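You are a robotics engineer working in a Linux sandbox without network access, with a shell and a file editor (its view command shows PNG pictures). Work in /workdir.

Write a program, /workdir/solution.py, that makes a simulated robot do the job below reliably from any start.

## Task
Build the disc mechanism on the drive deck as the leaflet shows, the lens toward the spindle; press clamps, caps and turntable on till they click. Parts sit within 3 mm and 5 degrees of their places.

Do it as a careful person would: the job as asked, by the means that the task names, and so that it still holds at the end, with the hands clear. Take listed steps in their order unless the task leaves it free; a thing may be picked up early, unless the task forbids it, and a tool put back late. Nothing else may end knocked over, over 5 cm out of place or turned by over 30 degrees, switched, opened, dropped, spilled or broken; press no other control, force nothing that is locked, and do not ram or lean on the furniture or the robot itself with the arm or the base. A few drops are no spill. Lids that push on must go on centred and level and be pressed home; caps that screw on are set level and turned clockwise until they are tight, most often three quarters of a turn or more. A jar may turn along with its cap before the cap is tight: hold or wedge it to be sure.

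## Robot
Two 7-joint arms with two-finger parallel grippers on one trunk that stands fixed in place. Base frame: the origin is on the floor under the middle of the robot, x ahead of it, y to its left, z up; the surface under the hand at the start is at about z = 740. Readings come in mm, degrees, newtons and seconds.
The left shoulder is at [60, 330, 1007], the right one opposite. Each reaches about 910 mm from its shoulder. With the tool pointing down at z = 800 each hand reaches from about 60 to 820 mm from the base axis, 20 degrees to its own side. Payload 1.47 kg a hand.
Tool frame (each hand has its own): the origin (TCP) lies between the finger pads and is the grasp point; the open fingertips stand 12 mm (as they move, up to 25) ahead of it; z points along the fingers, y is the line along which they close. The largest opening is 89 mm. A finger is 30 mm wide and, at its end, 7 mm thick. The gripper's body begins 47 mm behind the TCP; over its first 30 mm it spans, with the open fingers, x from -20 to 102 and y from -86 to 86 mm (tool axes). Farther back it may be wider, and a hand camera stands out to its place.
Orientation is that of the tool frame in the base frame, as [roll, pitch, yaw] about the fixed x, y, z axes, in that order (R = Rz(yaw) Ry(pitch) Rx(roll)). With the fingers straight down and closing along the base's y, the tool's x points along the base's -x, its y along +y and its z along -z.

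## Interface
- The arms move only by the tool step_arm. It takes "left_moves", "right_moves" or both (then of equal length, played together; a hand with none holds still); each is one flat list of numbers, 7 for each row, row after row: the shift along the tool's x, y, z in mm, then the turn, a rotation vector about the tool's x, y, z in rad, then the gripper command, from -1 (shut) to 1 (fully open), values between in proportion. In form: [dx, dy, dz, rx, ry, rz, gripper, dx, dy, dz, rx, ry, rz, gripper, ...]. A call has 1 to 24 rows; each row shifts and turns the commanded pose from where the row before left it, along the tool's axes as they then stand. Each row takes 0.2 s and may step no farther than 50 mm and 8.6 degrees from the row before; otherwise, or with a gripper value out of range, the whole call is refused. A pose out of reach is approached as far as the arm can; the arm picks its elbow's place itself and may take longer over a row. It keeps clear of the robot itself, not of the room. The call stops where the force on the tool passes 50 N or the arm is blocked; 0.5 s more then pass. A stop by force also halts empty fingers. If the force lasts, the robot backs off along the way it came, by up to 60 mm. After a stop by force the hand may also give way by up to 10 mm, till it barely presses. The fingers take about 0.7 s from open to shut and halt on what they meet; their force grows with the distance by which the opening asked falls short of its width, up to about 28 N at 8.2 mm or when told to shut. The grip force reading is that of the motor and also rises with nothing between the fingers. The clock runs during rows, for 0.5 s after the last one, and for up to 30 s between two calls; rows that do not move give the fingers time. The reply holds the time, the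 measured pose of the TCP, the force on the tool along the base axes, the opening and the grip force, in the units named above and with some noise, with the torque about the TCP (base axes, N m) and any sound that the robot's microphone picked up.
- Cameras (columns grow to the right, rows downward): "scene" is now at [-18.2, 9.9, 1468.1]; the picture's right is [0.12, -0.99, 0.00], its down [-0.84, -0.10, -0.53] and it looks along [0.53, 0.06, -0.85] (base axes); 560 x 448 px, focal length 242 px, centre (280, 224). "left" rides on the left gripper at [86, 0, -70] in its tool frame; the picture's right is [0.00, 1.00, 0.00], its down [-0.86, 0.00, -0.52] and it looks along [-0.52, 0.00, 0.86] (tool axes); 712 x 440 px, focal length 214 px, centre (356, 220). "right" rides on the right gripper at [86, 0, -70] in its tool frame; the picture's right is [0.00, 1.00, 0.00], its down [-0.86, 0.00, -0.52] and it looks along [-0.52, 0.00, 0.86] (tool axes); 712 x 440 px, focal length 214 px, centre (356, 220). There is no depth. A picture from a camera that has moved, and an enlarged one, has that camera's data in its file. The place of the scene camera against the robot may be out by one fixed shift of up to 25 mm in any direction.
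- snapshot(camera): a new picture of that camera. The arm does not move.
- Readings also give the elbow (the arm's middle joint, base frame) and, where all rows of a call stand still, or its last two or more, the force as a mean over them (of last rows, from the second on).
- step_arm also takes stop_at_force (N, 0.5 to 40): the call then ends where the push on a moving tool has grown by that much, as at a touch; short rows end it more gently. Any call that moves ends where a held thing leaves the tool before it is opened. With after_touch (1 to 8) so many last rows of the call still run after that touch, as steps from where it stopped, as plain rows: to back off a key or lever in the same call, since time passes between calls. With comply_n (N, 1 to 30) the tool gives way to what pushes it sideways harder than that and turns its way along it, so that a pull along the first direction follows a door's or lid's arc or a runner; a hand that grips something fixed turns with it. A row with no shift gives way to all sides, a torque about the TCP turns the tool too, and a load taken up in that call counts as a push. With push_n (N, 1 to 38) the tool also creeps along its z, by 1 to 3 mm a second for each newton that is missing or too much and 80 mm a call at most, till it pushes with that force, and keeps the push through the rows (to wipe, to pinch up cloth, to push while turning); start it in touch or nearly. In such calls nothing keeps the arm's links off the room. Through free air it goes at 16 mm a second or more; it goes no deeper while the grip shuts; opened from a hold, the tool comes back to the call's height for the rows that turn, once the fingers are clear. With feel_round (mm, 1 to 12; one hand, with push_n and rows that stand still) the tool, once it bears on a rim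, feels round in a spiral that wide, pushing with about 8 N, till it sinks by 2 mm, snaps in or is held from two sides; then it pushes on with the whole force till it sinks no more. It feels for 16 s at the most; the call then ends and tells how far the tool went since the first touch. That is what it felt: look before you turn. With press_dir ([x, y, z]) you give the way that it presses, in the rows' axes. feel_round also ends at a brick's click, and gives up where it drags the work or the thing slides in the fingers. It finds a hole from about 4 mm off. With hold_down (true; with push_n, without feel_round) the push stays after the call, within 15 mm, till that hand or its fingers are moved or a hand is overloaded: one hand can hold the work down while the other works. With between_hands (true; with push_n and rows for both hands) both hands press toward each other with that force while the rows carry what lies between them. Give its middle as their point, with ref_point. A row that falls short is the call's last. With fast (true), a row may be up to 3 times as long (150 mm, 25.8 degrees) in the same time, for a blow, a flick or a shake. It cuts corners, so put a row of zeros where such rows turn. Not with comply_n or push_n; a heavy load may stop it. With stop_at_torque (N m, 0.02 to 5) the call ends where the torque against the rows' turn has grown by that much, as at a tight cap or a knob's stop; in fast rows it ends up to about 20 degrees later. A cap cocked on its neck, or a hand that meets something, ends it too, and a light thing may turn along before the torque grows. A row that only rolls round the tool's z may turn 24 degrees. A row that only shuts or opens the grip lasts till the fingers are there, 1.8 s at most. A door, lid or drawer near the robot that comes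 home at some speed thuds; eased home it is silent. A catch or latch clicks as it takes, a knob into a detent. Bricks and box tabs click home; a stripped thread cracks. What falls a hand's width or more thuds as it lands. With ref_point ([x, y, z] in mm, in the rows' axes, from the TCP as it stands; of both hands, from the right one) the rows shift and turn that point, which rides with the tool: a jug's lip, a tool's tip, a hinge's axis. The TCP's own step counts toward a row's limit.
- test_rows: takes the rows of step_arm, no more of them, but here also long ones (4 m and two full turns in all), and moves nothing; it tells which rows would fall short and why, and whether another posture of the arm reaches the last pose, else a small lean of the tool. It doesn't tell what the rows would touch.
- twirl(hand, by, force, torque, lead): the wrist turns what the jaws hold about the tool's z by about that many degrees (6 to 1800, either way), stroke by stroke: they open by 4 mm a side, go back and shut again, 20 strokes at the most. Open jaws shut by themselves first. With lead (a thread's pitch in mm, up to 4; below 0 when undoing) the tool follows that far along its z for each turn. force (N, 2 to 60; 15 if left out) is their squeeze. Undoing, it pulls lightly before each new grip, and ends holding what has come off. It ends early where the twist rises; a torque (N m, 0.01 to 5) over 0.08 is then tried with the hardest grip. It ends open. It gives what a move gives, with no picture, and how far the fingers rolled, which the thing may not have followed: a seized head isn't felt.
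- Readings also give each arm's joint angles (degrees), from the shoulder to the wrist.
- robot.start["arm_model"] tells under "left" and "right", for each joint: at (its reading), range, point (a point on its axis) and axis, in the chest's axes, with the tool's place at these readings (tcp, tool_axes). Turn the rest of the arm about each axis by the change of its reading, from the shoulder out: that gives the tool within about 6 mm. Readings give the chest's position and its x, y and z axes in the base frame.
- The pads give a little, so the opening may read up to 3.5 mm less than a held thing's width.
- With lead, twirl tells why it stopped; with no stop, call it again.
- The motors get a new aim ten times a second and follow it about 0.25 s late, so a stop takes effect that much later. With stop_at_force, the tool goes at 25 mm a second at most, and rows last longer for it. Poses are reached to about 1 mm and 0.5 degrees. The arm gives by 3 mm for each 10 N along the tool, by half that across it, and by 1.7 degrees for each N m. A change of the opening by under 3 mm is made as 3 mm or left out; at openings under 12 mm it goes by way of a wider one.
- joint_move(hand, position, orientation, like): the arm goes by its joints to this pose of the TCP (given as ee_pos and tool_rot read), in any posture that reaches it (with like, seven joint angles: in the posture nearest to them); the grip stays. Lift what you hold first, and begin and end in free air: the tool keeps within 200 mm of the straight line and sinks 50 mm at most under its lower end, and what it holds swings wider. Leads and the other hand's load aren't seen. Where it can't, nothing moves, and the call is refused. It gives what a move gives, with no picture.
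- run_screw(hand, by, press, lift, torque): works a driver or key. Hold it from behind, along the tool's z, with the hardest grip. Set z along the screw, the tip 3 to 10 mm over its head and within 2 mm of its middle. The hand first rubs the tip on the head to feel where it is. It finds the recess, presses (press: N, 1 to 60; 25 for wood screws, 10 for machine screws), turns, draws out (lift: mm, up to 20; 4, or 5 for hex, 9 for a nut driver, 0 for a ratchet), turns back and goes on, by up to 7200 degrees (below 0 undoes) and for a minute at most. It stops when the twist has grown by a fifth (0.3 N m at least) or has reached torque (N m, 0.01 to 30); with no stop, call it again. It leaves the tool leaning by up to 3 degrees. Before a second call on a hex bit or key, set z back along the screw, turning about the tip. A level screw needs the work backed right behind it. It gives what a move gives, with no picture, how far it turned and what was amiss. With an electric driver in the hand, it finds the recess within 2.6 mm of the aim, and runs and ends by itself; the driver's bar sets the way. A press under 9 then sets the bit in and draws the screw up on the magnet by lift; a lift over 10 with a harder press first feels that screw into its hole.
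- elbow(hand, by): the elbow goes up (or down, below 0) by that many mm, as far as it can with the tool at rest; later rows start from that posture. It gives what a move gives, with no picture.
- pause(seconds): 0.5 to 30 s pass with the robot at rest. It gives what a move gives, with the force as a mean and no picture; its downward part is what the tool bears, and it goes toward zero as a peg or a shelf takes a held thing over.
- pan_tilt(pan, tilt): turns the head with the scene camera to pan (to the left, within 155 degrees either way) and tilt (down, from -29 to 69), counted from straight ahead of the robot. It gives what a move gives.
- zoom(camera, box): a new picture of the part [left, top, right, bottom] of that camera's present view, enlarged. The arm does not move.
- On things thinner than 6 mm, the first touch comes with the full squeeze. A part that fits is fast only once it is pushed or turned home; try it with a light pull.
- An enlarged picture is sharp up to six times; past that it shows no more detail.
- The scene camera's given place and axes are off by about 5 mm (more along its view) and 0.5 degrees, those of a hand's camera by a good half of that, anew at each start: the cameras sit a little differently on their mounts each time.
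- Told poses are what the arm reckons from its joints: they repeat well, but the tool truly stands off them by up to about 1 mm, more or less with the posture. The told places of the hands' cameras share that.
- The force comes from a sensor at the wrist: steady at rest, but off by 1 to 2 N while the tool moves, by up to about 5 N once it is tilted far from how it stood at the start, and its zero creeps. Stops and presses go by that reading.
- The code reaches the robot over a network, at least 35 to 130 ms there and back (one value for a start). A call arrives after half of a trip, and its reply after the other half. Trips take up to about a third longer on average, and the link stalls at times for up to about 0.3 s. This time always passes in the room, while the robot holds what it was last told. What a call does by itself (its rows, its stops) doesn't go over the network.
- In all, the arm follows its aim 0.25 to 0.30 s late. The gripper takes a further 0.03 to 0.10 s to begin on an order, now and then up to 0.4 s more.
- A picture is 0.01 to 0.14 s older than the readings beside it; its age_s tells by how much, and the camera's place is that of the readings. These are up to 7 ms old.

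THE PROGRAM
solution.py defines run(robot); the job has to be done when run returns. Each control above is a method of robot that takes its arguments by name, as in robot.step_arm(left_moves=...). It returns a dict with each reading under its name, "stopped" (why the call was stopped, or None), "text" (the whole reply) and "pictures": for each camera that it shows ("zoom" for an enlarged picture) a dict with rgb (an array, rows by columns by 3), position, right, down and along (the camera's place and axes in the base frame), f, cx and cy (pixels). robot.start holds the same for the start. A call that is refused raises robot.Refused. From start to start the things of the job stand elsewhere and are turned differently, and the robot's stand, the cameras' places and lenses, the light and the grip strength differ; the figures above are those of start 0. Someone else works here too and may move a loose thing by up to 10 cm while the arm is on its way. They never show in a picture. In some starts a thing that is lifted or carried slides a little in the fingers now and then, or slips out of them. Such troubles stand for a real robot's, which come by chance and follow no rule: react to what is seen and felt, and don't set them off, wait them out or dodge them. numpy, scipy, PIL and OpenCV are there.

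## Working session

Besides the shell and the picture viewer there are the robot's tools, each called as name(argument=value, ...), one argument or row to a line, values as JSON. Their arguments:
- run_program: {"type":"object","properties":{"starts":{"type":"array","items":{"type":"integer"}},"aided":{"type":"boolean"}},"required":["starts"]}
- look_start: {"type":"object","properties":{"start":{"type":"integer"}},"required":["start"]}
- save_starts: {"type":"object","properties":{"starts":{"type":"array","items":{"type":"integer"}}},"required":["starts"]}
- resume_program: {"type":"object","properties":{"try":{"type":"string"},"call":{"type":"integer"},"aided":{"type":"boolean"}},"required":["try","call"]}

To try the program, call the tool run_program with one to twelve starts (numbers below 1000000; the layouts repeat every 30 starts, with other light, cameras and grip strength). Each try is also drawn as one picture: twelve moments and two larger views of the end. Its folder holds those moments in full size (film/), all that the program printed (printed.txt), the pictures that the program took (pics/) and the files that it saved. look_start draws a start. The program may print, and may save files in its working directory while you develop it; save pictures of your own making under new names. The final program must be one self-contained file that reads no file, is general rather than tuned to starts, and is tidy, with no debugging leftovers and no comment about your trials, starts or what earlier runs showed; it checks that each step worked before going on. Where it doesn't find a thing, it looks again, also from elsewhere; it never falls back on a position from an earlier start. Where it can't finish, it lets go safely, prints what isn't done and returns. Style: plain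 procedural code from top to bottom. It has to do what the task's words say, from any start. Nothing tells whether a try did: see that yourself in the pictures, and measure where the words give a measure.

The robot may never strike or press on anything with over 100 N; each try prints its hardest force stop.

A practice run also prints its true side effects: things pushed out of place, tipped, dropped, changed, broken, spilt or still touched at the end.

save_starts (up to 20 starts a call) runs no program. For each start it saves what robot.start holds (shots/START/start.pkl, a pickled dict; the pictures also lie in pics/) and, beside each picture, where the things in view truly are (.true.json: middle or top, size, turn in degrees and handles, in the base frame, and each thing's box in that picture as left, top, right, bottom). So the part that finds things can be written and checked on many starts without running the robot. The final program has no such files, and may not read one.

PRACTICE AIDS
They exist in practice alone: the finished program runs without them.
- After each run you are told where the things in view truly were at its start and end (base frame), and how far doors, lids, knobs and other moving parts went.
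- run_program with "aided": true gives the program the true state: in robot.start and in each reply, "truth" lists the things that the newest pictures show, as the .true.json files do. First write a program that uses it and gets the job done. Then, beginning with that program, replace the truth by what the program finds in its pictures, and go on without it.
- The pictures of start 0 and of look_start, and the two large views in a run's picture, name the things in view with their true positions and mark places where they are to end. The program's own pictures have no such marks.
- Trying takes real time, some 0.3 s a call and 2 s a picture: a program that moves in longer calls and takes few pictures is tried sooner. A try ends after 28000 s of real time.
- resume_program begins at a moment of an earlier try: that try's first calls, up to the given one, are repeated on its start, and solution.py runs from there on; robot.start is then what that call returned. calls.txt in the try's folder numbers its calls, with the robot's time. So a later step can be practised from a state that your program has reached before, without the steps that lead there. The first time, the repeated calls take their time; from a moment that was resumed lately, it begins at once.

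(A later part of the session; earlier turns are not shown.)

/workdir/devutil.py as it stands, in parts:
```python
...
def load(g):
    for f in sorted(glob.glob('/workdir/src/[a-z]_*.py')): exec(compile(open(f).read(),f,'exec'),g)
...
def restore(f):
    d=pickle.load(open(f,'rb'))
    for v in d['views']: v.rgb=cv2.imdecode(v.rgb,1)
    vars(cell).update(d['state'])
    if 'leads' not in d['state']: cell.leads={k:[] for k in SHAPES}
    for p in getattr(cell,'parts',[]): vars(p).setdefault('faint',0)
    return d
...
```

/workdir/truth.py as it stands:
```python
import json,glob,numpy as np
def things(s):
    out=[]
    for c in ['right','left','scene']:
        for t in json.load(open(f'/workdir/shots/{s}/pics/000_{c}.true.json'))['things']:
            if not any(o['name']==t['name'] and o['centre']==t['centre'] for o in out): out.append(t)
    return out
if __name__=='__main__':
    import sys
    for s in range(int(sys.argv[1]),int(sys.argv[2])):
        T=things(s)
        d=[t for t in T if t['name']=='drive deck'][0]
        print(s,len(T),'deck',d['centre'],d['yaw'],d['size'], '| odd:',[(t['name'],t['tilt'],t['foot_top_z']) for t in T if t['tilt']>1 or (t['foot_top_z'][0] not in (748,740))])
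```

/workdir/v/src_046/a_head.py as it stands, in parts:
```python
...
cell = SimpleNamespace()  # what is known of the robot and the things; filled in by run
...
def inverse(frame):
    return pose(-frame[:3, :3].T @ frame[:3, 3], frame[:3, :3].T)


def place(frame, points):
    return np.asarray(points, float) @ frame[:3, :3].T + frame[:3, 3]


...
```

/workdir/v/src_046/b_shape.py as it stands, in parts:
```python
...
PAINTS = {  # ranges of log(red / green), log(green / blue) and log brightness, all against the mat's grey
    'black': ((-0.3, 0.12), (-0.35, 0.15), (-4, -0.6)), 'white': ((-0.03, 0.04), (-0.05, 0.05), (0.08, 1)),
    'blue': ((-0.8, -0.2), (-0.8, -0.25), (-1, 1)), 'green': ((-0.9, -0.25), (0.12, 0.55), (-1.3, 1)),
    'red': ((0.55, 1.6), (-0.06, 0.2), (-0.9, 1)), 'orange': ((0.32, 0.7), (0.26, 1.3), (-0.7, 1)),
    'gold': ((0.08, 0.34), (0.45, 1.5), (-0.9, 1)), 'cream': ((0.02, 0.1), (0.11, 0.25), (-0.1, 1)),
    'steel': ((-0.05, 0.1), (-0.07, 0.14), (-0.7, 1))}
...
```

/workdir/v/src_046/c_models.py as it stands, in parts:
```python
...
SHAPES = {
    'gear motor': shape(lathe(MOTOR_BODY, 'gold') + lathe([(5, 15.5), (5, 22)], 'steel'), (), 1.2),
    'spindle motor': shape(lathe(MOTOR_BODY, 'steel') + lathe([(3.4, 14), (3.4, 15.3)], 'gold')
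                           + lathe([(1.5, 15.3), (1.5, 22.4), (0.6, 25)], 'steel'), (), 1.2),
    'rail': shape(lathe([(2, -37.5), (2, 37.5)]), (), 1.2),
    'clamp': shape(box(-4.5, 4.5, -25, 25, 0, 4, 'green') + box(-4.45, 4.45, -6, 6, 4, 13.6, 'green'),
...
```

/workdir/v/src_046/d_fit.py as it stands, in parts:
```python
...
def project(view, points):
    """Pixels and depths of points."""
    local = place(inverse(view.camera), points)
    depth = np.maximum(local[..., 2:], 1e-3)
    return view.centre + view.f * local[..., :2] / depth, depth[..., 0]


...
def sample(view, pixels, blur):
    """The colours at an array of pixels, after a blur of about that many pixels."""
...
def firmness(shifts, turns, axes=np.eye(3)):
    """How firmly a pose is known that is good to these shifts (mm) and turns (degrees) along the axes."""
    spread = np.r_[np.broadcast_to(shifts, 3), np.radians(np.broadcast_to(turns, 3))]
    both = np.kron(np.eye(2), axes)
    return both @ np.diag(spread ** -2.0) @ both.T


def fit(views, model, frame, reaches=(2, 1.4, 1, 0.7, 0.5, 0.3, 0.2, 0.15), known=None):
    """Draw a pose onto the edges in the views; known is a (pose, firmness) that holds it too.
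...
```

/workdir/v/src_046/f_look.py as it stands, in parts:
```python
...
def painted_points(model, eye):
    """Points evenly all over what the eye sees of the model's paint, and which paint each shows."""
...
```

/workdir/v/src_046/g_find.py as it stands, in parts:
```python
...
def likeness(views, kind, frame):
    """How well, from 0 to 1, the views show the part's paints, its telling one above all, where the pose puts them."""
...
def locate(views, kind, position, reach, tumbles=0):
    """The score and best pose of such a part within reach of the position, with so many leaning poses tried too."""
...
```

```bash
cd /workdir && cat src/i_handle.py
```

```text
# ---------------------------------------------------------------- handling the parts

SLIDES = [(0, 0, 0), (0, 4, 0), (0, 8, 0), (0, -4, 0), (4, 0, 0), (-4, 0, 0), (8, 0, 0), (-8, 0, 0),
          (0, 0, 12), (0, 0, -12), (0, 0, 25), (0, 0, -25)]  # how a part may have moved in the fingers: x, z and pitch


def still_held(hand):
    arm = cell.arms[hand]
    return max(arm.width - 4.5, 0.7) < finger_gap(hand) < arm.width + 3


def feel_round(hand):
    """Push straight down, feeling round for the seat, and ease off again."""
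    arm = cell.arms[hand]
    play(hand, [arm.aim] * 5, push_n=12, press_dir=(-arm.aim[2, :3]).tolist(), feel_round=4)
    reached = tool_pose(hand)
    arm.aim = raised(reached, -GIVE * tool_force(hand)[2])
    move(hand, reached)


def press(hand, most):
    """Press straight down, harder and harder up to this force or till it clicks, and ease off again."""
    arm, start = cell.arms[hand], tool_pose(hand)
    for _ in range(14):
        force = tool_force(hand)
        if cell.clicked or force[2] > most - 1 or np.linalg.norm(offset(tool_pose(hand), start)[:3]) > 5:
            break
        play(hand, [pose(GIVE * np.r_[force[:2] / 2, -min(7, most - force[2])]) @ arm.aim] * 2)
        note('pressing', offset(tool_pose(hand), start), tool_force(hand))
    note('pressed', most, tool_pose(hand)[2, 3], tool_force(hand), cell.clicked)
    move(hand, tool_pose(hand))


def let_go(hand, gap, back):
    """Open the fingers and draw them away along this direction."""
    arm = cell.arms[hand]
    set_opening(hand, gap)
    arm.holds = None
    move(hand, pose(32 * back) @ arm.aim, 10)
    arm.aim = tool_pose(hand)


def bear_on_ground(hand, width, unloaded):
    """Set the open fingertips on the ground, to get as much as can be of a low part between them."""
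    arm = cell.arms[hand]
    move(hand, arm.aim @ shift(z=max(0, tip_ahead(width) - tip_ahead(arm.opening))))
    for _ in range(8):
        if tool_force(hand)[2] - unloaded < (5 if width == RAIL_WIDTH else 1):
            move(hand, arm.aim @ shift(z=0.8))
    note('bearing', tool_force(hand)[2] - unloaded, offset(arm.aim, tool_pose(hand)))


def take(part, plan):
    """Come down on the part, grip it and lift it. Tells whether it is in the fingers."""
    hand, arm, model = plan.hand, cell.arms[plan.hand], SHAPES[part.kind]
    set_opening(hand, plan.opening)
    if not travel(hand, part.frame @ plan.tool @ shift(z=-30)):
        note('no way to the part')
        return False
    hold_still()
    view = look(hand, middle_of(part.kind, part.frame), model.radius + 8)
    frame, support = fit([view], model, part.frame, FROM_NEAR, (part.frame, firmness((1.5, 1.5, 0.05), 0.3)))
    note('last look', support, offset(frame, part.frame))
    keep('last', [view], kind=part.kind, frame=frame)
    if support < 0.3 - 0.04 * len(part.failed):
        return False
    part.frame = pose(frame[:3, 3], part.frame[:3, :3])
    goal = part.frame @ plan.tool
    settle(hand, goal @ shift(z=-20))
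    unloaded = tool_force(hand)[2]
    creep(hand, arm.aim @ shift(z=20), 4)
    note('down', offset(tool_pose(hand), goal), tool_force(hand))
    if place(inverse(tool_pose(hand)), goal[:3, 3])[2] > 1.8:
        move(hand, arm.aim @ shift(z=-30))
        return False
    if over_ground(place(goal, finger_points(plan.width)) - Z) < 0:
        bear_on_ground(hand, plan.width, unloaded)
    set_opening(hand, max(plan.width - 1, LEAST_GAP))  # meets the part gently
    set_opening(hand, 0)
    arm.grip = pose(place(inverse(tool_pose(hand)), goal[:3, 3]) * [1, 0, 1]) @ inverse(plan.tool)
    arm.holds, arm.width, arm.taken_at = part, plan.width, goal
    note('gripped', finger_gap(hand), cell.reading[hand + '_finger_force'], tool_force(hand) - unloaded * Z, offset(tool_pose(hand), goal))
    part.lifted |= still_held(hand)
    if not still_held(hand) and part.failed:
        write_off(part)
    elif still_held(hand) and move(hand, raised(arm.aim, 26), 7) and still_held(hand):
        return True
    let_go(hand, plan.opening, -goal[:3, 2])
    return False


def set_down(hand, part, tools):
    """Set the held part down from the first of these tool poses that works, or else where it was taken."""
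    arm = cell.arms[hand]
    for tool in tools[:4] + [arm.taken_at]:
        note('set down', tool, posture(hand, tool))
        if travel(hand, raised(tool, 15)):
            move(hand, raised(tool, -3), 3, stop_at_force=3)
            note('touch', offset(tool_pose(hand), tool), tool_force(hand))
        if not still_held(hand) or np.linalg.norm(offset(tool_pose(hand), tool)[:3]) < 8:
            break
    else:
        move(hand, raised(arm.aim, TABLE_Z - arm.aim[2, 3]), 5, stop_at_force=3)
    move(hand, raised(arm.aim, 0.7))
    part.frame = landed(part.kind, tool_pose(hand) @ arm.grip)
    let_go(hand, drop_gap(arm.width), Z)


def sight_rail(hand, part):
    """Measure how far a pinched rail stands out toward the camera; its grooves centre it sideways."""
    arm = cell.arms[hand]
    near = int(arm.grip[0, 2] > 0)
    if place(arm.grip, RAIL_ENDS[near])[0] > 26:
        off, plain = rail_ends(look(hand, part.frame[:3, 3], 55), part.frame)
        note('rail end', off[near], plain[near])
        if plain[near] > 0.4 and abs(off[near, 2]) < 9:
            arm.grip, part.frame = arm.grip @ shift(z=off[near, 2]), part.frame @ shift(z=off[near, 2])


def sight_in_hand(hand, part):
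    """Measure how the part sits in the fingers, where it may have slid. Tells whether it was made out."""
    arm, model, tool = cell.arms[hand], SHAPES[part.kind], tool_pose(hand)
    part.frame = tool @ arm.grip
    if part.kind == 'rail':  # too thin and shiny for a fit of its edges
        sight_rail(hand, part)
        return True
    view = look(hand, middle_of(part.kind, part.frame), model.radius + 12)
    pad = shift(z=tip_ahead(arm.width) - 4)
    found = []
    for x, z, pitch in SLIDES:
        guess = tool @ shift(x, 0, z) @ pad @ turn(Y, pitch) @ inverse(pad) @ arm.grip
        frame, support = fit([view], model, guess, known=(guess, firmness((2, 0.5, 0.5), (0.1, 2, 0.1), tool[:3, :3])))
        found.append((frame, support - 0.08 * bool(found)))
    frame, support = max(found, key=lambda entry: entry[1])
    note('in hand', [found[0][1], support], offset(inverse(tool) @ frame, arm.grip))
    keep('held', [view], kind=part.kind, frame=frame)
    if support > 0.2:
        arm.grip, part.frame = inverse(tool) @ frame, frame
    return support > 0.2


def sight_deck(hand, point):
    """Look at the deck, closest round the point, and follow its drift. Gives the views and its pose there, or None."""
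    middle = place(cell.deck, 20 * Z)
    views = [look(hand, point, 55), look(hand, middle, 125)]
    deck, support = deck_in_views(views, cell.deck)
    if support < 0.55:
        guesses = [cell.deck @ turn(Z, degrees) for degrees in range(-5, 6)]
        rough = best_slide([charted(views[1], middle, 190, 0.8)], DECK, guesses, 20)[1]
        deck, support = max((deck, support), deck_in_views(views, rough), key=lambda entry: entry[1])
    note('deck', support, offset(deck, cell.deck))
    keep('deck', views, deck=deck)
    cell.deck_seen = support > 0.45
    if cell.deck_seen:
        put_deck(deck)
    return views, deck if cell.deck_seen else None


def line_up(hand, part, home, entry):
    """Bring the held part just over its place on the deck. Gives the tool's pose with the part home, or None."""
    arm = cell.arms[hand]
    hold_still()
    if not still_held(hand) or not sight_in_hand(hand, part):
        return None
    deck = sight_deck(hand, place(cell.deck, home[:3, 3]))[1]
    if deck is None:
        return None
    held = release_pose(home, arm.width) @ inverse(arm.grip)
    if angle(held[:3, 2], -Z) > 28 or finger_room(cell.deck @ held, (arm.width,), part)[0] < -0.7:
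        return None
    return deck @ held if settle(hand, raised(deck @ held, entry + 2.5)) else None


def lower(hand, goal, entry):
    """Lower the held part onto its seat, feeling round where it stands on a rim. Tells whether it is down."""
    arm, kind = cell.arms[hand], cell.arms[hand].holds.kind

    def height():
        return tool_pose(hand)[2, 3] - goal[2, 3]

    creep(hand, raised(arm.aim, -height() - 2), min(entry + 2, 7))
    note('lowered', offset(tool_pose(hand), goal), tool_force(hand))
    if height() > (2.6 if kind in CLICKS else 1.5) and still_held(hand) and kind != 'rail':
        feel_round(hand)
        note('felt', offset(tool_pose(hand), goal))
    return height() < (2 if kind == 'rail' else 3) and np.linalg.norm(offset(tool_pose(hand), goal)[:2]) < 4.5


def sits(hand, part, home):
    """Look whether the part sits in its place on the deck, and not on top of it."""
    hold_still()
    views, deck = sight_deck(hand, place(cell.deck, home[:3, 3]))
    if deck is None:
        return False
    if part.kind == 'rail':
        return rail_lies(views[0], deck @ home)
    guesses = [raised(deck @ home, height) for height in (0, 3, 6)]
    found = [fit(views, SHAPES[part.kind], guess, FROM_NEAR, (guess, firmness(0.5, 1))) for guess in guesses]
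    frame, support = found[0]
    error = offset(frame, deck @ home)
    note('sits', [entry[1] for entry in found], error)
    keep('placed', views[:1], kind=part.kind, frame=frame)
    higher = any(share > support + 0.05 and np.linalg.norm(offset(rival, frame)[:3]) > 2 for rival, share in found)
    in_place = np.linalg.norm(error[:3]) < 2.3 and np.linalg.norm(error[3:]) < np.radians(3)
    right_way_round = part.kind != 'pickup' or likeness(views, part.kind, frame) > 0.25
    return support > 0.35 and in_place and right_way_round and not higher


def press_on_top(hand, part):
    """Press the part home with the tips of the shut fingers, harder and harder till it clicks."""
    top = place(part.frame, SHAPES[part.kind].high * Z)
    tools = [pose(top) @ turn(Z, heading(cell.arms[hand].aim) + 180 + degrees) @ over_origin(0, 0, aside, pitch)
             for aside, pitch in ((0, 0), (-14, 12)) for degrees in sorted(range(-150, 181, 30), key=abs)]
    for hand, tool in product((hand, other(hand)), tools):
        free = strain(hand, tool, part) < np.inf and finger_room(tool, (0,), part)[0] > 1
        if free and travel(hand, raised(tool, 10)):
            set_opening(hand, 0)
            settle(hand, raised(tool, 8))
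            move(hand, raised(cell.arms[hand].aim, -10), 3, stop_at_force=5)
            press(hand, 44)
            let_go(hand, 0, Z)
            return


def set_in(hand, part, home, entry):
    """Carry the held part to its place, lower it, press it if it clicks, and let go. Tells whether it sits."""
    arm = cell.arms[hand]
    if not travel(hand, raised(cell.deck @ release_pose(home, arm.width), entry + 10) @ inverse(arm.grip)):
        note('no way to the seat')
        return False
    for _ in range(3):
        goal = line_up(hand, part, home, entry)
        if goal is None:
            return False
        if lower(hand, goal, entry) or cell.clicked:
            break
        move(hand, raised(arm.aim, goal[2, 3] + entry + 10 - arm.aim[2, 3]), 5)
    else:
        return False
    if part.kind in CLICKS and still_held(hand) and not cell.clicked:
        press(hand, 18)
    in_place = still_held(hand)
    let_go(hand, release_gap(arm.width), Z)
    part.frame = cell.deck @ home
    if part.kind not in CLICKS:
        return sits(hand, part, home)
    if in_place and not cell.clicked:
        press_on_top(hand, part)
    return cell.clicked


def carry(part, plan, seat, entry):
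    """Take the part by this plan, to its seat or to a better place. Tells whether it sits."""
    hand, arm, tried = plan.hand, cell.arms[plan.hand], (plan.hand, part.frame @ plan.tool)
    note('plan', hand, plan.cost, plan.opening, plan.home is not None, part.frame @ plan.tool)
    spots = best_spots(hand, part, inverse(plan.tool), plan.width, seat) if plan.home is None else None
    if spots == [] or not take(part, plan):
        part.failed.append(tried)
        return False
    if plan.home is not None:
        if set_in(hand, part, plan.home, entry):
            part.seat = plan.home
            return True
        part.failed.append(tried)
    if arm.holds and still_held(hand):
        set_down(hand, part, spots or best_spots(hand, part, arm.grip, arm.width, seat))
    elif arm.holds:
        note('LOST', tool_pose(hand))
        print(f'The {part.kind} slipped out of the fingers; looking for it.')
        part.frame, arm.holds = landed(part.kind, tool_pose(hand) @ arm.grip), None
    if on_deck(middle_of(part.kind, part.frame) + 25 * Z) and not on_deck(middle_of(part.kind, part.frame)):
        part.frame = raised(part.frame, 25)
    return False


def found_home(part, seat):
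    """The pose in which the part, as just seen, sits in the seat, after a press if it needs one; else None."""
    hand, local = min(HANDS, key=lambda hand: cell.arms[hand].parked), inverse(cell.deck) @ part.frame
    loose, axes = 3 if part.kind in CLICKS else 1, (1, 2) if part.kind in ('clamp', 'pickup') else (2,)

    def miss(home):
        turned = max(angle(local[:3, axis], home[:3, axis]) for axis in axes)
        away = offset(local, home)
        return max(np.linalg.norm(away[:2]) / 2, away[2] / (1.4 * loose), turned / (3 * loose))

    home = min(seat_poses(part.kind, seat), key=miss)
    if part.kind not in CLICKS:
        return home if miss(home) < 1 or miss(home) < 2 and sits(hand, part, home) else None
    if miss(home) < 1 and not cell.clicked:
        press_on_top(hand, part)
    return home if miss(home) < 1 and cell.clicked else None


def loose_neighbours(part):
    """The loose parts close to this one, the nearest first."""
    def apart(neighbour):
        return room_for(place(part.frame, SHAPES[part.kind].points), [(SHAPES[neighbour.kind], neighbour.frame)], 60)

    loose = [each for each in cell.parts if each is not part and each.seat is None and each.frame is not None]
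    return sorted((each for each in loose if apart(each) < 45), key=apart)


def overhangs(neighbour, part):
    """Whether lifting the part would tip the neighbour over."""
    lifts = [inverse(neighbour.frame) @ raised(part.frame, height) for height in range(24)]
    apart = np.array([distances(SHAPES[neighbour.kind], place(lift, SHAPES[part.kind].points)) for lift in lifts])
    return ((apart[0] > 0) & (apart.min(0) < -1.2)).any()


def move_aside(hand, part):
    """Set a part that is in the way down on a free place."""
    plan = choose_grip(part, part.frame, None) if examine(hand, part, cell.arms[hand].aim) else None
    if plan:
        carry(part, plan, None, 0)


def next_part(kind):
    """The loose part of this kind to go for: one that lies on the deck, or else one that has given little trouble."""
    def rank(part):
        return (1, 0) if part.frame is None else (-int(on_deck(middle_of(kind, part.frame))), len(part.failed) // 4)
    return min((part for part in cell.parts if part.kind == kind and part.seat is None), key=rank)


def assemble(kind, seat, entry):
    """Find a part of this kind and put it in its seat, trying anew after a mishap. Tells whether it sits."""
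    cell.clicked, cell.seatings, clearings = False, {}, 0
    for attempt in range(24):
        if not cell.deck_seen and not get_bearings():
            return False
        part = next_part(kind)
        if part.frame is None:
            search_for(HANDS[0], part)
        if part.frame is None:
            return False
        position, plan = middle_of(kind, part.frame), choose_grip(part, part.frame, seat)
        hand, facing = (plan.hand, part.frame @ plan.tool) if plan else (HANDS[int(position[1] < 0)], DOWN)
        if attempt % 4 == 3:
            identify(views_round(hand, position), True)
        if part.frame is not None and not examine(hand, part, facing):
            write_off(part)
        if part.frame is None:
            part.missed_at = position if part.missed_at is None else part.missed_at
            search_for(hand, part)
            continue
        part.missed_at = None
        if np.linalg.norm(middle_of(kind, part.frame) - position) > 20:  # seen only at the pictures' edge
            continue
        part.seat = found_home(part, seat)
        if part.seat is not None:
            return True
        plan = choose_grip(part, part.frame, seat)
        in_the_way = [each for each in loose_neighbours(part) if not plan or clearings < 3 and overhangs(each, part)]
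        note('no plan' if not plan else 'planned', [each.kind for each in in_the_way])
        if in_the_way:
            move_aside(hand, in_the_way[clearings // 2 % len(in_the_way)])
            clearings += 1
        elif plan and carry(part, plan, seat, entry):
            return True
    return False
```

```bash
cd /workdir && cat src/z_run.py; cat devutil.py; cat build.py
```

```text
# ---------------------------------------------------------------- the job

def begin(robot):
    cell.robot, cell.reading, cell.clicked = robot, robot.start, False
    cell.mat, cell.deck, cell.leaflet, cell.deck_seen = None, None, None, False
    cell.arms, cell.seatings = {}, {}
    cell.blanks, cell.leads = {kind: [] for kind in SHAPES}, {kind: [] for kind in SHAPES}
    cell.parts = [SimpleNamespace(kind=kind, frame=None, seat=None, lifted=False, missed_at=None, faint=0, failed=[])
                  for kind, _, _ in STEPS]
    chest = pose(robot.start['chest position'], np.array(robot.start['chest axes']).T)
    for hand in HANDS:
        model = robot.start['arm_model'][hand]
        cell.arms[hand] = SimpleNamespace(
            chest=chest, joints=np.radians(model['at']), points=np.array(model['point']),
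            axes=unit(np.array(model['axis'])), tool=pose(model['tcp'], np.array(model['tool_axes']).T),
            opening=FULL_GAP, parked=False, holds=None, grip=None, width=0, taken_at=None,
            sag=0.0, mount=np.eye(4), sightings=[], white=np.ones(3))
        cell.arms[hand].aim = tool_pose(hand)


def both_views():
    hold_still()
    return [hand_view(hand, cell.robot.snapshot(camera=hand)['pictures'][hand]) for hand in HANDS]


def get_bearings():
    """Find mat, leaflet and deck, looking again from further out till each hand has made out the deck."""
    views = both_views()
    scene = make_view(cell.robot.snapshot(camera='scene')['pictures']['scene'])
    if cell.mat is None:
        find_mat(views, scene)
    for outward in (0, 12, -12):
        for hand in HANDS[::-1]:
            move(hand, raised(cell.arms[hand].aim, max(0, 900 - cell.arms[hand].aim[2, 3])))
            gain_room(hand)
            swing_clear(hand, READY + outward * np.array([0, 1, 0, -1, 0, 0, 1]))
            cell.arms[hand].parked = False
        views += both_views()
        keep('overview', views)
        if find_mat(views, scene):
            find_leaflet(views)
            find_deck(views)
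            cell.deck_seen = any([study_deck(hand) for hand in HANDS])
        if cell.deck_seen:
            break
    return cell.deck_seen


def feel_height(hand):
    """Touch the deck's bare top lightly, to learn how far the tool truly stands under its told height."""
    arm, standing = cell.arms[hand], over_origin(0, LEAST_GAP, 0, 0)
    tool = min((cell.deck @ BARE_SPOT @ turn(Z, degrees) @ standing for degrees in (0, 30, 180, 210)),
               key=lambda tool: strain(hand, tool, None))
    set_opening(hand, LEAST_GAP)
    if not within_reach(hand, tool) or not travel(hand, raised(tool, 10)):
        return
    unloaded = tool_force(hand)[2]
    for _ in range(12):
        move(hand, raised(arm.aim, -1.6))
        if tool_force(hand)[2] - unloaded > 4:
            arm.sag = tool_pose(hand)[2, 3] - tool[2, 3]
            arm.chest, arm.aim = raised(arm.chest, -arm.sag), raised(arm.aim, -arm.sag)
            note('sag', hand, arm.sag, tool_force(hand)[2] - unloaded)
            break
    move(hand, raised(arm.aim, 70))


def survey():
    """Look the table over with both hands, to place mat and leaflet exactly and to find the parts."""
    views = []
    for hand in HANDS[::-1]:
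        feel_height(hand)
        views += [hiding(view, [(DECK_BLOCK, cell.deck)]) for view in sweep(hand)]
    cell.mat = fit(views, MAT_TOP, cell.mat, (6, 4, 3, 2, 1.5, 1, 0.7), lying_flat(cell.mat))[0]
    fit_leaflet(views, cell.leaflet)
    if views:
        identify(views, False)


def build(steps):
    """Do the steps in their order. Gives those that are left undone."""
    for index, (kind, seat, entry) in enumerate(steps):
        keep('step', [])
        try:
            done = assemble(kind, seat, entry)
        except cell.robot.Refused as refusal:
            print('A call was refused:', refusal)
            done = False
        note('STEP', kind, done)
        if not done:
            return steps[index:]
    return []


def still_sits(part):
    """Look, from several sides if need be, whether the part is still in its seat."""
    for hand in sorted(HANDS, key=lambda hand: cell.arms[hand].parked):
        for tool in viewpoints(hand, part.frame[:3, 3], 160, 40)[::3]:
            if travel(hand, tool) and sits(hand, part, part.seat):
                return True
    return False


def check_pickup():
    """The pickup lies loose on its rails: put it back if later steps have shifted it. Gives what is left undone."""
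    pickup = next(part for part in cell.parts if part.kind == 'pickup')
    if still_sits(pickup):
        return []
    pickup.seat = None
    return build([step for step in STEPS if step[0] == 'pickup'])


def run(robot):
    begin(robot)
    undone = STEPS
    if get_bearings():
        survey()
        undone = build(STEPS) or check_pickup()
    for hand in HANDS:
        if cell.arms[hand].holds:
            set_down(hand, cell.arms[hand].holds, [])
        park(hand)
    print('Not fitted: ' + ', '.join(kind for kind, _, _ in undone) if undone else 'The mechanism is built.')
import json,glob,cv2,numpy as np,pickle,sys,os,time,types
def loadpic(f):
    d=json.load(open(f[:-4]+'.json'))
    d={k:(np.array(v) if isinstance(v,list) else v) for k,v in d.items()}
    d['rgb']=cv2.imread(f)[...,::-1].copy(); return d
def source():
    return ''.join(open(f).read() for f in sorted(glob.glob('/workdir/src/[a-z]_*.py')))
def load(g):
    for f in sorted(glob.glob('/workdir/src/[a-z]_*.py')): exec(compile(open(f).read(),f,'exec'),g)
load(globals())
def overlay(view,items,gain=1.0,reach=None,crop=None,size=None):
    im=np.clip(view.rgb.astype('f4')*gain,0,255).astype('u1').copy(); allp=[]
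    for model,frame in items:
        e=edges_in_view(view,model,frame)
        if len(e)<1: continue
        px,_=project(view,place(frame,e[:,:3])); allp.append(px)
        q=match_edges(view,e,frame,reach)[3] if reach else np.ones(len(e))
        for p,w in zip(px,q): cv2.circle(im,(int(round(p[0]*16)),int(round(p[1]*16))),14,(255,0,255) if w<.4 else (0,255,0),-1,cv2.LINE_AA,4)
    if crop and allp:
        p=np.vstack(allp); c=(p.min(0)+p.max(0))/2; h=(p.max(0)-p.min(0)).max()/2*crop+4
        s=size/(2*h); im=cv2.warpAffine(im,np.array([[s,0,size/2-s*c[0]],[0,s,size/2-s*c[1]]]),(size,size),flags=cv2.INTER_AREA if s<1 else cv2.INTER_CUBIC)
    elif crop: im=cv2.resize(im,(size,size))
    return im
def sheet(ims,cols,out='v/a.png',labels=None):
    H=max(i.shape[0] for i in ims); W=max(i.shape[1] for i in ims)
    ims=[np.pad(i,((0,H-i.shape[0]),(0,W-i.shape[1]),(0,0))) for i in ims]
    if labels:
        for i,l in zip(ims,labels): cv2.putText(i,str(l),(3,13),0,.42,(0,0,0),3); cv2.putText(i,str(l),(3,13),0,.42,(255,255,0),1)
    while len(ims)%cols: ims.append(np.zeros_like(ims[0]))
    cv2.imwrite('/workdir/'+out,np.vstack([np.hstack(ims[i:i+cols]) for i in range(0,len(ims),cols)])[...,::-1])
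def edge_report(model,pairs,reaches=(1.,.6,.4,.25,.2),minq=.35):
    """per-edge offsets from (view, frame) pairs"""
    for e in edge_list(model.solids,model.marks,model.spacing):
        if len(e)<2: continue
        rnd=abs(e[0,3:]@e[-1,3:])<.9999
        c=e[:,:3].mean(0)
        if rnd: B=np.stack([np.tile(X,(len(e),1)),np.tile(Y,(len(e),1)),np.tile(Z,(len(e),1)),unit(e[:,:3]-c)],2)
        else: B=np.tile(np.eye(3)[None],(len(e),1,1))
        vis=[]
        for v,f in pairs:
            eye=place(inverse(f),v.camera[:3,3])
            vis.append((cast(model,eye,e[:,:3]-eye).min(1)>1)&in_sight(v,place(f,e[:,:3])))
        x=np.zeros(B.shape[2]); Q=[]
        for r in reaches:
            N=np.eye(len(x))*.3; b=-x*.02; Q=[]
            for (v,f),m in zip(pairs,vis):
                if m.sum()<2: continue
                e2=e[m].copy(); e2[:,:3]+=B[m]@x
                P,n,d,q=match_edges(v,e2,f,r); J=np.einsum('ni,nij->nj',n@f[:3,:3],B[m])
                N+=J.T@(J*q[:,None]); b+=J.T@(q*d); Q.append(q)
            x+=np.linalg.solve(N,b)
        if Q and np.concatenate(Q).mean()>minq and len(np.concatenate(Q))>6:
            if rnd: r=np.linalg.norm(e[0,:3]-c); print('circ',np.r_[c,r].round(1),'->',(np.r_[c,r]+x).round(2),'q%.2f'%np.concatenate(Q).mean())
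            else: print('line','xyz'[np.abs(e[0,3:]).argmax()],c.round(1),'->',(c+x).round(2),'q%.2f'%np.concatenate(Q).mean())
def alledges(m,eye): return np.vstack([m.edges,outline(m,eye)])
def param_fit(build,P,groups,reaches=(1.,.8,.6,.5,.4,.3,.25,.2,.15,.15),fixed=(),soft=1.0):
    """groups: list of dict(views, frame, known). P: dict of params"""
    names=[k for k in P if k not in fixed]; P=dict(P); n=len(names)
    for r in reaches:
        M=build(SimpleNamespace(**P)); Ms=[build(SimpleNamespace(**{**P,k:P[k]+1e-5})) for k in names]
        N=np.eye(n+6*len(groups)); N[:n,:n]*=soft/r**2; b=np.zeros(len(N)); Q=[]
        for gi,g in enumerate(groups):
            f=g['frame']; sl=slice(n+6*gi,n+6*gi+6); N[sl,sl]=firmness(4*r,20*r)+g['known'][1]; b[sl]=g['known'][1]@offset(g['known'][0],f)
            for v in g['views']:
                eye=place(inverse(f),v.camera[:3,3]); e=alledges(M,eye)
                m=(cast(M,eye,e[:,:3]-eye).min(1)>1)&in_sight(v,place(f,e[:,:3]))&(np.abs((unit(e[:,:3]-eye)*e[:,3:]).sum(1))<.96)
                if m.sum()<4: continue
                pts,nr,d,q=match_edges(v,e[m],f,r); nl=nr@f[:3,:3]
                J=np.zeros((m.sum(),len(N)))
                for j,M2 in enumerate(Ms):
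                    e2=alledges(M2,eye)
                    if e2.shape==e.shape:
                        dd=(e2[m,:3]-e[m,:3])/1e-5; dd[np.abs(dd).max(1)>50]=0; J[:,j]=(dd*nl).sum(1)
                J[:,sl]=np.c_[nr,np.cross(pts-f[:3,3],nr)]
                w=q/(.25+r)**2; N+=J.T@(J*w[:,None]); b+=J.T@(w*d); Q.append(q)
        x=np.linalg.solve(N,b)
        for j,k in enumerate(names): P[k]+=x[j]
        for gi,g in enumerate(groups): g['frame']=nudged(g['frame'],x[n+6*gi:n+6*gi+6])
    print(' '.join(f'{k}={P[k]:.2f}' for k in P),'| q %.2f'%np.concatenate(Q).mean())
    return P,build(SimpleNamespace(**P))
def note(*a): pass
def keep(*a,**k): pass
def restore(f):
    d=pickle.load(open(f,'rb'))
    for v in d['views']: v.rgb=cv2.imdecode(v.rgb,1)
    vars(cell).update(d['state'])
    if 'leads' not in d['state']: cell.leads={k:[] for k in SHAPES}
    for p in getattr(cell,'parts',[]): vars(p).setdefault('faint',0)
    return d
def rundir(n): return glob.glob('/workdir/runs/%03d_*'%n)[0]
def kept(n,i): return restore(glob.glob(rundir(n)+'/keep/%03d_*'%i)[0])
def rdir(n,s=None): return glob.glob('/workdir/runs/%03d_start%s'%(n,'*' if s is None else s))[0]
def keeps(n,s=None,tag='*'): return sorted(glob.glob(rdir(n,s)+'/keep/*_%s.pkl'%tag))
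def K(n,s,i): return restore(glob.glob(rdir(n,s)+'/keep/%03d_*'%i)[0])
def ray(v,px,frame=np.eye(4)):
    c=inverse(frame)@v.camera; return c[:3,3],unit(c[:3,:3]@np.r_[(np.array(px)-v.centre)/v.f,1])
def tri(rays):
    A=sum(np.eye(3)-np.outer(d,d) for o,d in rays); b=sum((np.eye(3)-np.outer(d,d))@o for o,d in rays); p=np.linalg.solve(A,b)
    return p.round(1),[round(np.linalg.norm(np.cross(p-o,d)),1) for o,d in rays]
KIND={'silver spindle motor':'spindle motor','gold gear motor':'gear motor','large cream gear':'cream gear','white gear':'white gear','orange gear':'orange gear','small blue gear':'blue gear','steel guide rail':'rail','laser pickup':'pickup','red gear cap':'cap','green rail clamp':'clamp','black turntable':'turntable'}
from truth import things as true_things
TILES={2:11,**{s:12 for s in (7,8,10,11,13,15,16,17,18)}}
def tiles(s,n=None):
    vs=[]
    for f in keeps(n or TILES[s],s):
        if f.endswith('step.pkl'): break
        if f.endswith('tile.pkl'): vs+=restore(f)['views']
    return vs

def surveyed(n,s):
    c='/workdir/v/leaf_%d_%d.npy'%(n,s)
    if not os.path.exists(c):
        ov=restore(keeps(n,s,'overview')[0])['views']; find_mat(ov); find_leaflet(ov); np.save(c,cell.leaflet)
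    vs=[hiding(v,[(DECK_BLOCK,cell.deck)]) for v in tiles(s,n)]
    cell.mat=fit(vs,MAT_TOP,cell.mat,(6,4,3,2,1.5,1,.7),lying_flat(cell.mat))[0]
    fit_leaflet(vs,np.load(c))
    cell.leads={k:[] for k in SHAPES}; cell.blanks={k:[] for k in SHAPES}
    return vs
"""build.py [dev|final]: concatenate src into solution.py. note()/keep() lines are dev-only."""
import glob,sys,re
mode=sys.argv[1] if len(sys.argv)>1 else 'dev'
s=''.join(open(f).read() for f in sorted(glob.glob('/workdir/src/[a-z]_*.py')))
if mode=='dev':
    s+=open('/workdir/src/devtail.py').read()
    for extra in sys.argv[2:]: s+='\n'+open(extra).read()
else:
    s=''.join(l for l in s.splitlines(True) if not re.match(r'\s*(note|keep)\(',l))
open('/workdir/solution.py','w').write(s)
compile(s,'solution.py','exec')
```

```bash
cd /workdir && export OMP_NUM_THREADS=1 OPENBLAS_NUM_THREADS=1 && grep -n "def paint_maps" -A16 src/f_look.py && grep -n "LEAST_SCORE\b" -A3 src/c_models.py && cat > q9.py <<'E'
import devutil as D, glob, sys
from devutil import *
fs=[f for f in sorted(glob.glob('runs/04[06]_*/keep/*_examine.pkl'))]
for f in fs:
    d=pickle.load(open(f,'rb'))
    if d['kind']!='cream gear': continue
    d=restore(f); out=[]
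    for lo in (-0.1,-0.5):
        D.PAINTS['cream']=((0.02, 0.1), (0.11, 0.25), (lo, 1))
        s,r=locate(d['views'],'cream gear',d['position'],16)
        fr,sup=fit(d['views'],SHAPES['cream gear'],r,known=(r,firmness(2,5)))
        out+=[s,sup,likeness(d['views'],'cream gear',fr)]
    print(f[5:-12],np.round(out,2),flush=True)
E
timeout 550 python3 q9.py
```

```text
63:def paint_maps(rgb, white):
64-    """For each paint, how well the colours match it, from -1 to 1."""
65-    light = np.log((rgb + 8) / (white + 8)).astype(np.float32)
66-    tones = (light[..., 0] - light[..., 1], light[..., 1] - light[..., 2], light.max(-1))
67-    maps = []
68-    for ranges in PAINTS.values():
69-        outside = [np.maximum(low - tone, tone - high) / soft
70-                   for tone, (low, high), soft in zip(tones, ranges, (0.03, 0.04, 0.1))]
71-        maps.append(1 - np.clip(np.max(outside, axis=0), 0, 2))
72-    return np.array(maps)
73-
74-
75-def painted_points(model, eye):
76-    """Points evenly all over what the eye sees of the model's paint, and which paint each shows."""
77-    across = aligning(Z, unit(model.middle - eye))[:3, :2]
78-    grid = np.mgrid[-1:1:15j, -1:1:15j].reshape(2, -1).T
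79-    rays = model.middle - eye + model.radius * grid @ across.T
65:LEAST_SCORE = {'cap': 3, 'clamp': 3.5, 'blue gear': 5, 'cream gear': 4.5, 'turntable': 5, 'orange gear': 5.5,
66-               'gear motor': 4.5, 'pickup': 4.5, 'white gear': 4.5, 'spindle motor': 3.3, 'rail': 2.8}  # plainest first
67-UPRIGHT, UPSIDE_DOWN, ALL_ROUND = (np.eye(4), [0]), (turn(X, 180), [0]), range(0, 360, 15)
68-LIES = {kind: [UPRIGHT] for kind in SHAPES} | {  # attitudes, each with the yaws that differ
040_start101/keep/068 [8.56 0.63 0.95 8.67 0.7  0.98]
040_start103/keep/066 [8.91 0.68 0.98 8.92 0.68 0.98]
040_start104/keep/064 [5.37 0.54 0.61 5.51 0.54 0.62]
040_start105/keep/067 [6.   0.72 0.69 6.04 0.38 0.71]
040_start107/keep/062 [8.56 0.55 0.98 8.59 0.55 0.98]
040_start108/keep/073 [8.49 0.57 0.97 8.6  0.57 0.98]
040_start109/keep/073 [8.84 0.47 0.97 8.88 0.47 0.98]
040_start120/keep/065 [8.62 0.73 0.98 8.63 0.73 0.98]
040_start96/keep/065 [5.43 0.73 0.52 5.47 0.73 0.52]
040_start97/keep/062 [8.35 0.62 0.95 8.38 0.62 0.96]
040_start98/keep/075 [8.38 0.57 0.95 8.62 0.57 0.98]
040_start99/keep/066 [7.22 0.71 0.87 7.22 0.71 0.87]
046_start121/keep/071 [8.86 0.73 0.98 8.87 0.73 0.98]
046_start122/keep/077 [7.89 0.51 0.93 7.89 0.51 0.93]
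046_start126/keep/071 [6.41 0.64 0.68 6.57 0.64 0.68]
046_start131/keep/062 [6.55 0.73 0.72 6.71 0.73 0.73]
046_start134/keep/066 [4.   0.62 0.46 4.06 0.62 0.47]
046_start134/keep/068 [3.79 0.51 0.44 3.95 0.51 0.46]
046_start134/keep/070 [3.94 0.52 0.45 4.09 0.52 0.47]
046_start134/keep/072 [3.93 0.53 0.44 4.13 0.53 0.45]
046_start134/keep/074 [3.62 0.54 0.43 4.02 0.54 0.48]
046_start134/keep/076 [3.86 0.58 0.44 4.03 0.58 0.47]
046_start134/keep/087 [3.85 0.58 0.44 3.97 0.58 0.46]
046_start134/keep/100 [3.68 0.5  0.45 3.87 0.5  0.48]
046_start134/keep/113 [3.65 0.53 0.43 3.81 0.53 0.45]
046_start135/keep/066 [8.84 0.69 0.98 8.84 0.69 0.98]
046_start136/keep/064 [8.52 0.72 0.98 8.63 0.72 0.98]
046_start137/keep/066 [9.38 0.66 0.99 9.38 0.66 0.99]
046_start139/keep/064 [8.6  0.72 0.98 8.67 0.72 0.98]
046_start152/keep/066 [8.8  0.69 0.98 8.8  0.69 0.98]
046_start188/keep/062 [6.38 0.64 0.82 6.41 0.64 0.82]
046_start315/keep/071 [8.3  0.69 0.97 8.34 0.61 0.97]
```

```bash
cd /workdir && export OMP_NUM_THREADS=1 OPENBLAS_NUM_THREADS=1 && cat > q9.py <<'E'
import devutil as D, glob, sys
from devutil import *
seen=set()
for kind in ('cream gear','white gear'):
  print(kind)
  for f in sorted(glob.glob('runs/04[06]_*/keep/*_examine.pkl')+glob.glob('runs/037_*/keep/*_examine.pkl')):
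    d=pickle.load(open(f,'rb'))
    if d['kind']!=kind or (kind,f.split('/')[1]) in seen: continue
    seen.add((kind,f.split('/')[1]))
    d=restore(f)
    s,r=locate(d['views'],kind,d['position'],16)
    T=[];C=[]
    for v in d['views']:
        p,pa=painted_points(SHAPES[kind],place(inverse(r),v.camera[:3,3]))
        rgb=sample(v,project(v,place(r,p))[0],1); w=cell.arms[v.hand].white
        l=np.log((rgb+8)/(w+8)); T.append(np.c_[l[:,0]-l[:,1],l[:,1]-l[:,2],l.max(1)]);C.append(rgb)
    T=np.vstack(T)
    print(f.split('/')[1],round(s,1),*[np.percentile(T[:,i],(10,50,90)).round(2) for i in range(3)],np.median(np.vstack(C),0).round(),w.round(),flush=True)
E
timeout 550 python3 q9.py
```

```text
cream gear
037_start100 8.6 [0.04 0.05 0.07] [0.15 0.17 0.2 ] [0.16 0.3  0.32] [236. 217. 172.] [173. 168. 159.]
037_start102 8.4 [0.06 0.08 0.1 ] [0.19 0.23 0.26] [0.09 0.21 0.3 ] [203. 183. 133.] [164. 161. 150.]
037_start106 8.9 [0.04 0.05 0.07] [0.15 0.17 0.19] [0.12 0.23 0.29] [224. 211. 167.] [177. 176. 165.]
037_start77 8.8 [0.05 0.06 0.08] [0.14 0.19 0.22] [0.14 0.31 0.4 ] [226. 217. 187.] [164. 167. 174.]
037_start78 8.7 [0.04 0.07 0.09] [0.15 0.19 0.23] [0.03 0.17 0.25] [226. 207. 167.] [189. 186. 183.]
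037_start79 7.3 [0.07 0.09 0.11] [0.2  0.26 0.29] [-0.16 -0.03  0.09] [175. 157. 112.] [180. 178. 167.]
037_start91 5.4 [0.06 0.1  0.16] [0.15 0.26 0.35] [-0.2   0.05  0.25] [159. 148. 106.] [150. 155. 146.]
037_start92 8.6 [0.04 0.06 0.07] [0.18 0.2  0.21] [0.09 0.21 0.25] [245. 229. 177.] [196. 194. 185.]
037_start93 8.8 [0.06 0.06 0.07] [0.17 0.19 0.2 ] [0.08 0.21 0.28] [188. 179. 142.] [150. 153. 147.]
037_start94 8.8 [0.04 0.06 0.08] [0.15 0.18 0.2 ] [0.15 0.27 0.31] [231. 210. 165.] [175. 169. 159.]
037_start95 8.5 [0.05 0.07 0.1 ] [0.14 0.2  0.25] [-0.01  0.17  0.33] [194. 178. 142.] [162. 160. 158.]
040_start101 8.6 [0.06 0.08 0.09] [0.17 0.2  0.22] [-0.04  0.08  0.25] [184. 164. 129.] [170. 165. 160.]
040_start103 8.9 [0.07 0.07 0.09] [0.19 0.21 0.23] [0.11 0.22 0.28] [196. 179. 136.] [155. 152. 144.]
040_start104 5.4 [0.07 0.1  0.19] [0.18 0.23 0.39] [-0.31 -0.02  0.15] [158. 139. 107.] [161. 158. 156.]
040_start105 6.0 [0.06 0.1  0.13] [0.17 0.25 0.34] [-0.16  0.    0.25] [183. 161. 122.] [182. 177. 175.]
040_start107 8.6 [0.03 0.06 0.08] [0.14 0.19 0.22] [0.01 0.14 0.21] [200. 189. 153.] [172. 172. 170.]
040_start108 8.5 [0.05 0.08 0.09] [0.16 0.2  0.23] [-0.02  0.11  0.21] [207. 190. 152.] [184. 184. 181.]
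040_start109 8.8 [0.06 0.08 0.09] [0.2  0.23 0.27] [-0.03  0.1   0.16] [189. 171. 120.] [171. 168. 152.]
040_start120 8.6 [0.02 0.07 0.09] [0.16 0.2  0.23] [0.01 0.19 0.3 ] [228. 211. 162.] [187. 186. 177.]
040_start96 5.4 [0.06 0.12 0.17] [0.16 0.28 0.34] [-0.24 -0.1   0.25] [150. 130.  92.] [167. 165. 158.]
040_start97 8.3 [0.07 0.09 0.11] [0.18 0.2  0.23] [-0.03  0.08  0.18] [180. 166. 125.] [166. 166. 156.]
040_start98 8.4 [0.05 0.08 0.1 ] [0.14 0.21 0.24] [-0.08  0.04  0.24] [163. 154. 120.] [157. 161. 160.]
040_start99 7.2 [0.07 0.1  0.11] [0.18 0.26 0.29] [0.05 0.15 0.27] [172. 154. 111.] [147. 146. 139.]
046_start121 8.9 [0.05 0.06 0.08] [0.16 0.18 0.2 ] [0.1  0.22 0.32] [217. 207. 166.] [172. 174. 170.]
046_start122 7.9 [-0.    0.05  0.07] [0.18 0.2  0.22] [0.16 0.25 0.26] [252. 230. 167.] [194. 187. 166.]
046_start126 6.4 [0.06 0.1  0.14] [0.16 0.26 0.3 ] [-0.2  -0.03  0.26] [134. 120.  88.] [138. 138. 135.]
046_start131 6.5 [0.07 0.09 0.14] [0.18 0.23 0.29] [-0.2  -0.05  0.08] [163. 149. 114.] [171. 172. 170.]
046_start134 4.0 [0.08 0.12 0.22] [0.22 0.29 0.48] [-0.48 -0.16  0.04] [146. 125.  90.] [173. 170. 167.]
046_start135 8.8 [0.04 0.06 0.07] [0.15 0.19 0.21] [0.14 0.26 0.28] [247. 230. 192.] [189. 187. 189.]
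046_start136 8.5 [0.05 0.07 0.09] [0.14 0.19 0.21] [0.01 0.17 0.23] [215. 201. 162.] [179. 180. 177.]
046_start137 9.4 [0.05 0.07 0.08] [0.16 0.18 0.2 ] [0.12 0.26 0.3 ] [207. 197. 169.] [158. 162. 167.]
046_start139 8.6 [0.07 0.08 0.09] [0.19 0.23 0.26] [-0.04  0.07  0.17] [174. 167. 135.] [162. 170. 174.]
046_start152 8.8 [0.07 0.08 0.09] [0.2  0.22 0.25] [0.06 0.17 0.24] [200. 179. 127.] [167. 162. 145.]
046_start188 6.4 [-0.02  0.09  0.11] [0.14 0.24 0.28] [0.   0.1  0.34] [202. 178. 126.] [182. 178. 166.]
046_start315 8.3 [0.06 0.08 0.1 ] [0.18 0.21 0.26] [0.03 0.17 0.21] [221. 207. 163.] [186. 189. 184.]
white gear
037_start100 7.0 [0.02 0.03 0.05] [-0.    0.01  0.04] [-0.03  0.16  0.24] [204. 192. 180.] [173. 168. 159.]
037_start102 5.5 [0.01 0.03 0.05] [-0.01  0.01  0.04] [-0.13  0.08  0.22] [192. 187. 173.] [178. 179. 168.]
037_start106 7.0 [-0.    0.    0.02] [-0.05 -0.02  0.  ] [0.13 0.24 0.3 ] [248. 246. 236.] [197. 196. 185.]
037_start77 6.2 [0.01 0.03 0.05] [0.   0.02 0.04] [-0.08  0.12  0.4 ] [185. 183. 187.] [164. 167. 174.]
037_start78 5.5 [0.01 0.03 0.05] [-0.02  0.01  0.03] [-0.11  0.06  0.13] [199. 190. 185.] [189. 186. 183.]
037_start79 5.0 [0.01 0.05 0.11] [-0.    0.06  0.14] [-0.18  0.05  0.25] [165. 149. 130.] [157. 149. 139.]
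037_start91 6.6 [0.01 0.02 0.03] [-0.01  0.    0.02] [0.22 0.36 0.42] [218. 222. 209.] [150. 155. 146.]
037_start92 7.0 [0.02 0.03 0.04] [0.   0.01 0.03] [0.15 0.28 0.33] [221. 210. 195.] [165. 161. 152.]
037_start93 6.7 [0.01 0.02 0.03] [-0.01  0.    0.02] [0.04 0.23 0.37] [191. 190. 181.] [150. 153. 147.]
037_start94 6.3 [0.01 0.01 0.02] [-0.01 -0.01  0.01] [0.04 0.19 0.26] [212. 202. 191.] [175. 169. 159.]
037_start95 6.4 [0.   0.03 0.05] [-0.02  0.02  0.04] [-0.    0.18  0.42] [195. 186. 179.] [162. 160. 158.]
040_start101 5.7 [0.02 0.03 0.05] [-0.    0.02  0.05] [-0.08  0.1   0.32] [188. 176. 167.] [170. 165. 160.]
040_start103 6.8 [0.01 0.03 0.04] [-0.01  0.01  0.03] [0.07 0.25 0.39] [202. 195. 183.] [155. 155. 147.]
040_start104 6.5 [0.01 0.03 0.05] [-0.    0.02  0.05] [0.03 0.22 0.31] [203. 193. 186.] [161. 158. 156.]
040_start105 4.4 [0.03 0.05 0.07] [0.   0.05 0.08] [-0.18 -0.02  0.14] [179. 164. 152.] [182. 177. 175.]
040_start107 5.7 [0.   0.03 0.05] [-0.01  0.01  0.04] [-0.11  0.06  0.14] [183. 178. 174.] [172. 172. 170.]
040_start108 5.7 [0.01 0.03 0.05] [-0.01  0.01  0.03] [-0.06  0.11  0.31] [207. 198. 191.] [184. 184. 181.]
040_start109 5.9 [-0.    0.03  0.05] [-0.02  0.01  0.04] [-0.06  0.11  0.3 ] [208. 201. 181.] [185. 185. 168.]
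040_start120 6.4 [-0.    0.02  0.03] [-0.02  0.    0.01] [0.14 0.26 0.31] [245. 240. 228.] [187. 186. 177.]
040_start96 6.8 [-0.    0.02  0.03] [-0.01  0.    0.02] [0.09 0.25 0.41] [215. 209. 200.] [167. 165. 158.]
040_start97 6.7 [0.01 0.02 0.03] [-0.02 -0.    0.02] [0.15 0.31 0.4 ] [231. 227. 215.] [166. 166. 156.]
040_start98 4.7 [0.01 0.03 0.05] [-0.01  0.02  0.05] [-0.15 -0.01  0.37] [156. 154. 147.] [157. 161. 160.]
040_start99 6.2 [0.01 0.03 0.06] [-0.02  0.02  0.05] [-0.07  0.14  0.38] [172. 170. 164.] [148. 152. 150.]
046_start121 6.7 [0.01 0.01 0.02] [-0.03 -0.01  0.01] [0.21 0.35 0.39] [245. 246. 242.] [172. 174. 170.]
046_start122 6.7 [0.01 0.02 0.04] [-0.01  0.01  0.03] [0.09 0.21 0.27] [231. 220. 199.] [185. 180. 165.]
046_start126 6.8 [0.02 0.02 0.04] [-0.    0.01  0.02] [0.11 0.3  0.36] [190. 186. 181.] [138. 138. 135.]
046_start131 4.1 [0.02 0.06 0.11] [-0.    0.08  0.15] [-0.22 -0.03  0.24] [165. 155. 140.] [171. 172. 170.]
046_start134 6.2 [0.01 0.03 0.05] [-0.    0.02  0.03] [-0.05  0.11  0.21] [194. 186. 181.] [173. 170. 167.]
046_start135 6.2 [0.01 0.03 0.04] [-0.    0.01  0.03] [-0.    0.16  0.25] [212. 204. 201.] [179. 177. 177.]
046_start136 5.7 [0.03 0.05 0.06] [0.01 0.04 0.06] [-0.08  0.04  0.13] [179. 170. 162.] [171. 172. 170.]
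046_start137 7.6 [0.01 0.02 0.03] [-0.01  0.    0.01] [0.13 0.28 0.34] [212. 212. 219.] [158. 162. 167.]
046_start139 5.2 [0.02 0.04 0.08] [0.   0.03 0.08] [-0.19  0.04  0.24] [172. 163. 158.] [165. 165. 165.]
046_start152 6.8 [0.01 0.02 0.03] [0.01 0.02 0.04] [0.08 0.22 0.28] [217. 195. 165.] [172. 158. 136.]
046_start188 5.3 [0.01 0.05 0.08] [-0.01  0.06  0.1 ] [-0.01  0.12  0.32] [206. 190. 165.] [182. 178. 166.]
046_start315 6.3 [0.   0.01 0.02] [-0.02 -0.02  0.  ] [0.07 0.2  0.31] [227. 228. 227.] [186. 189. 184.]
```

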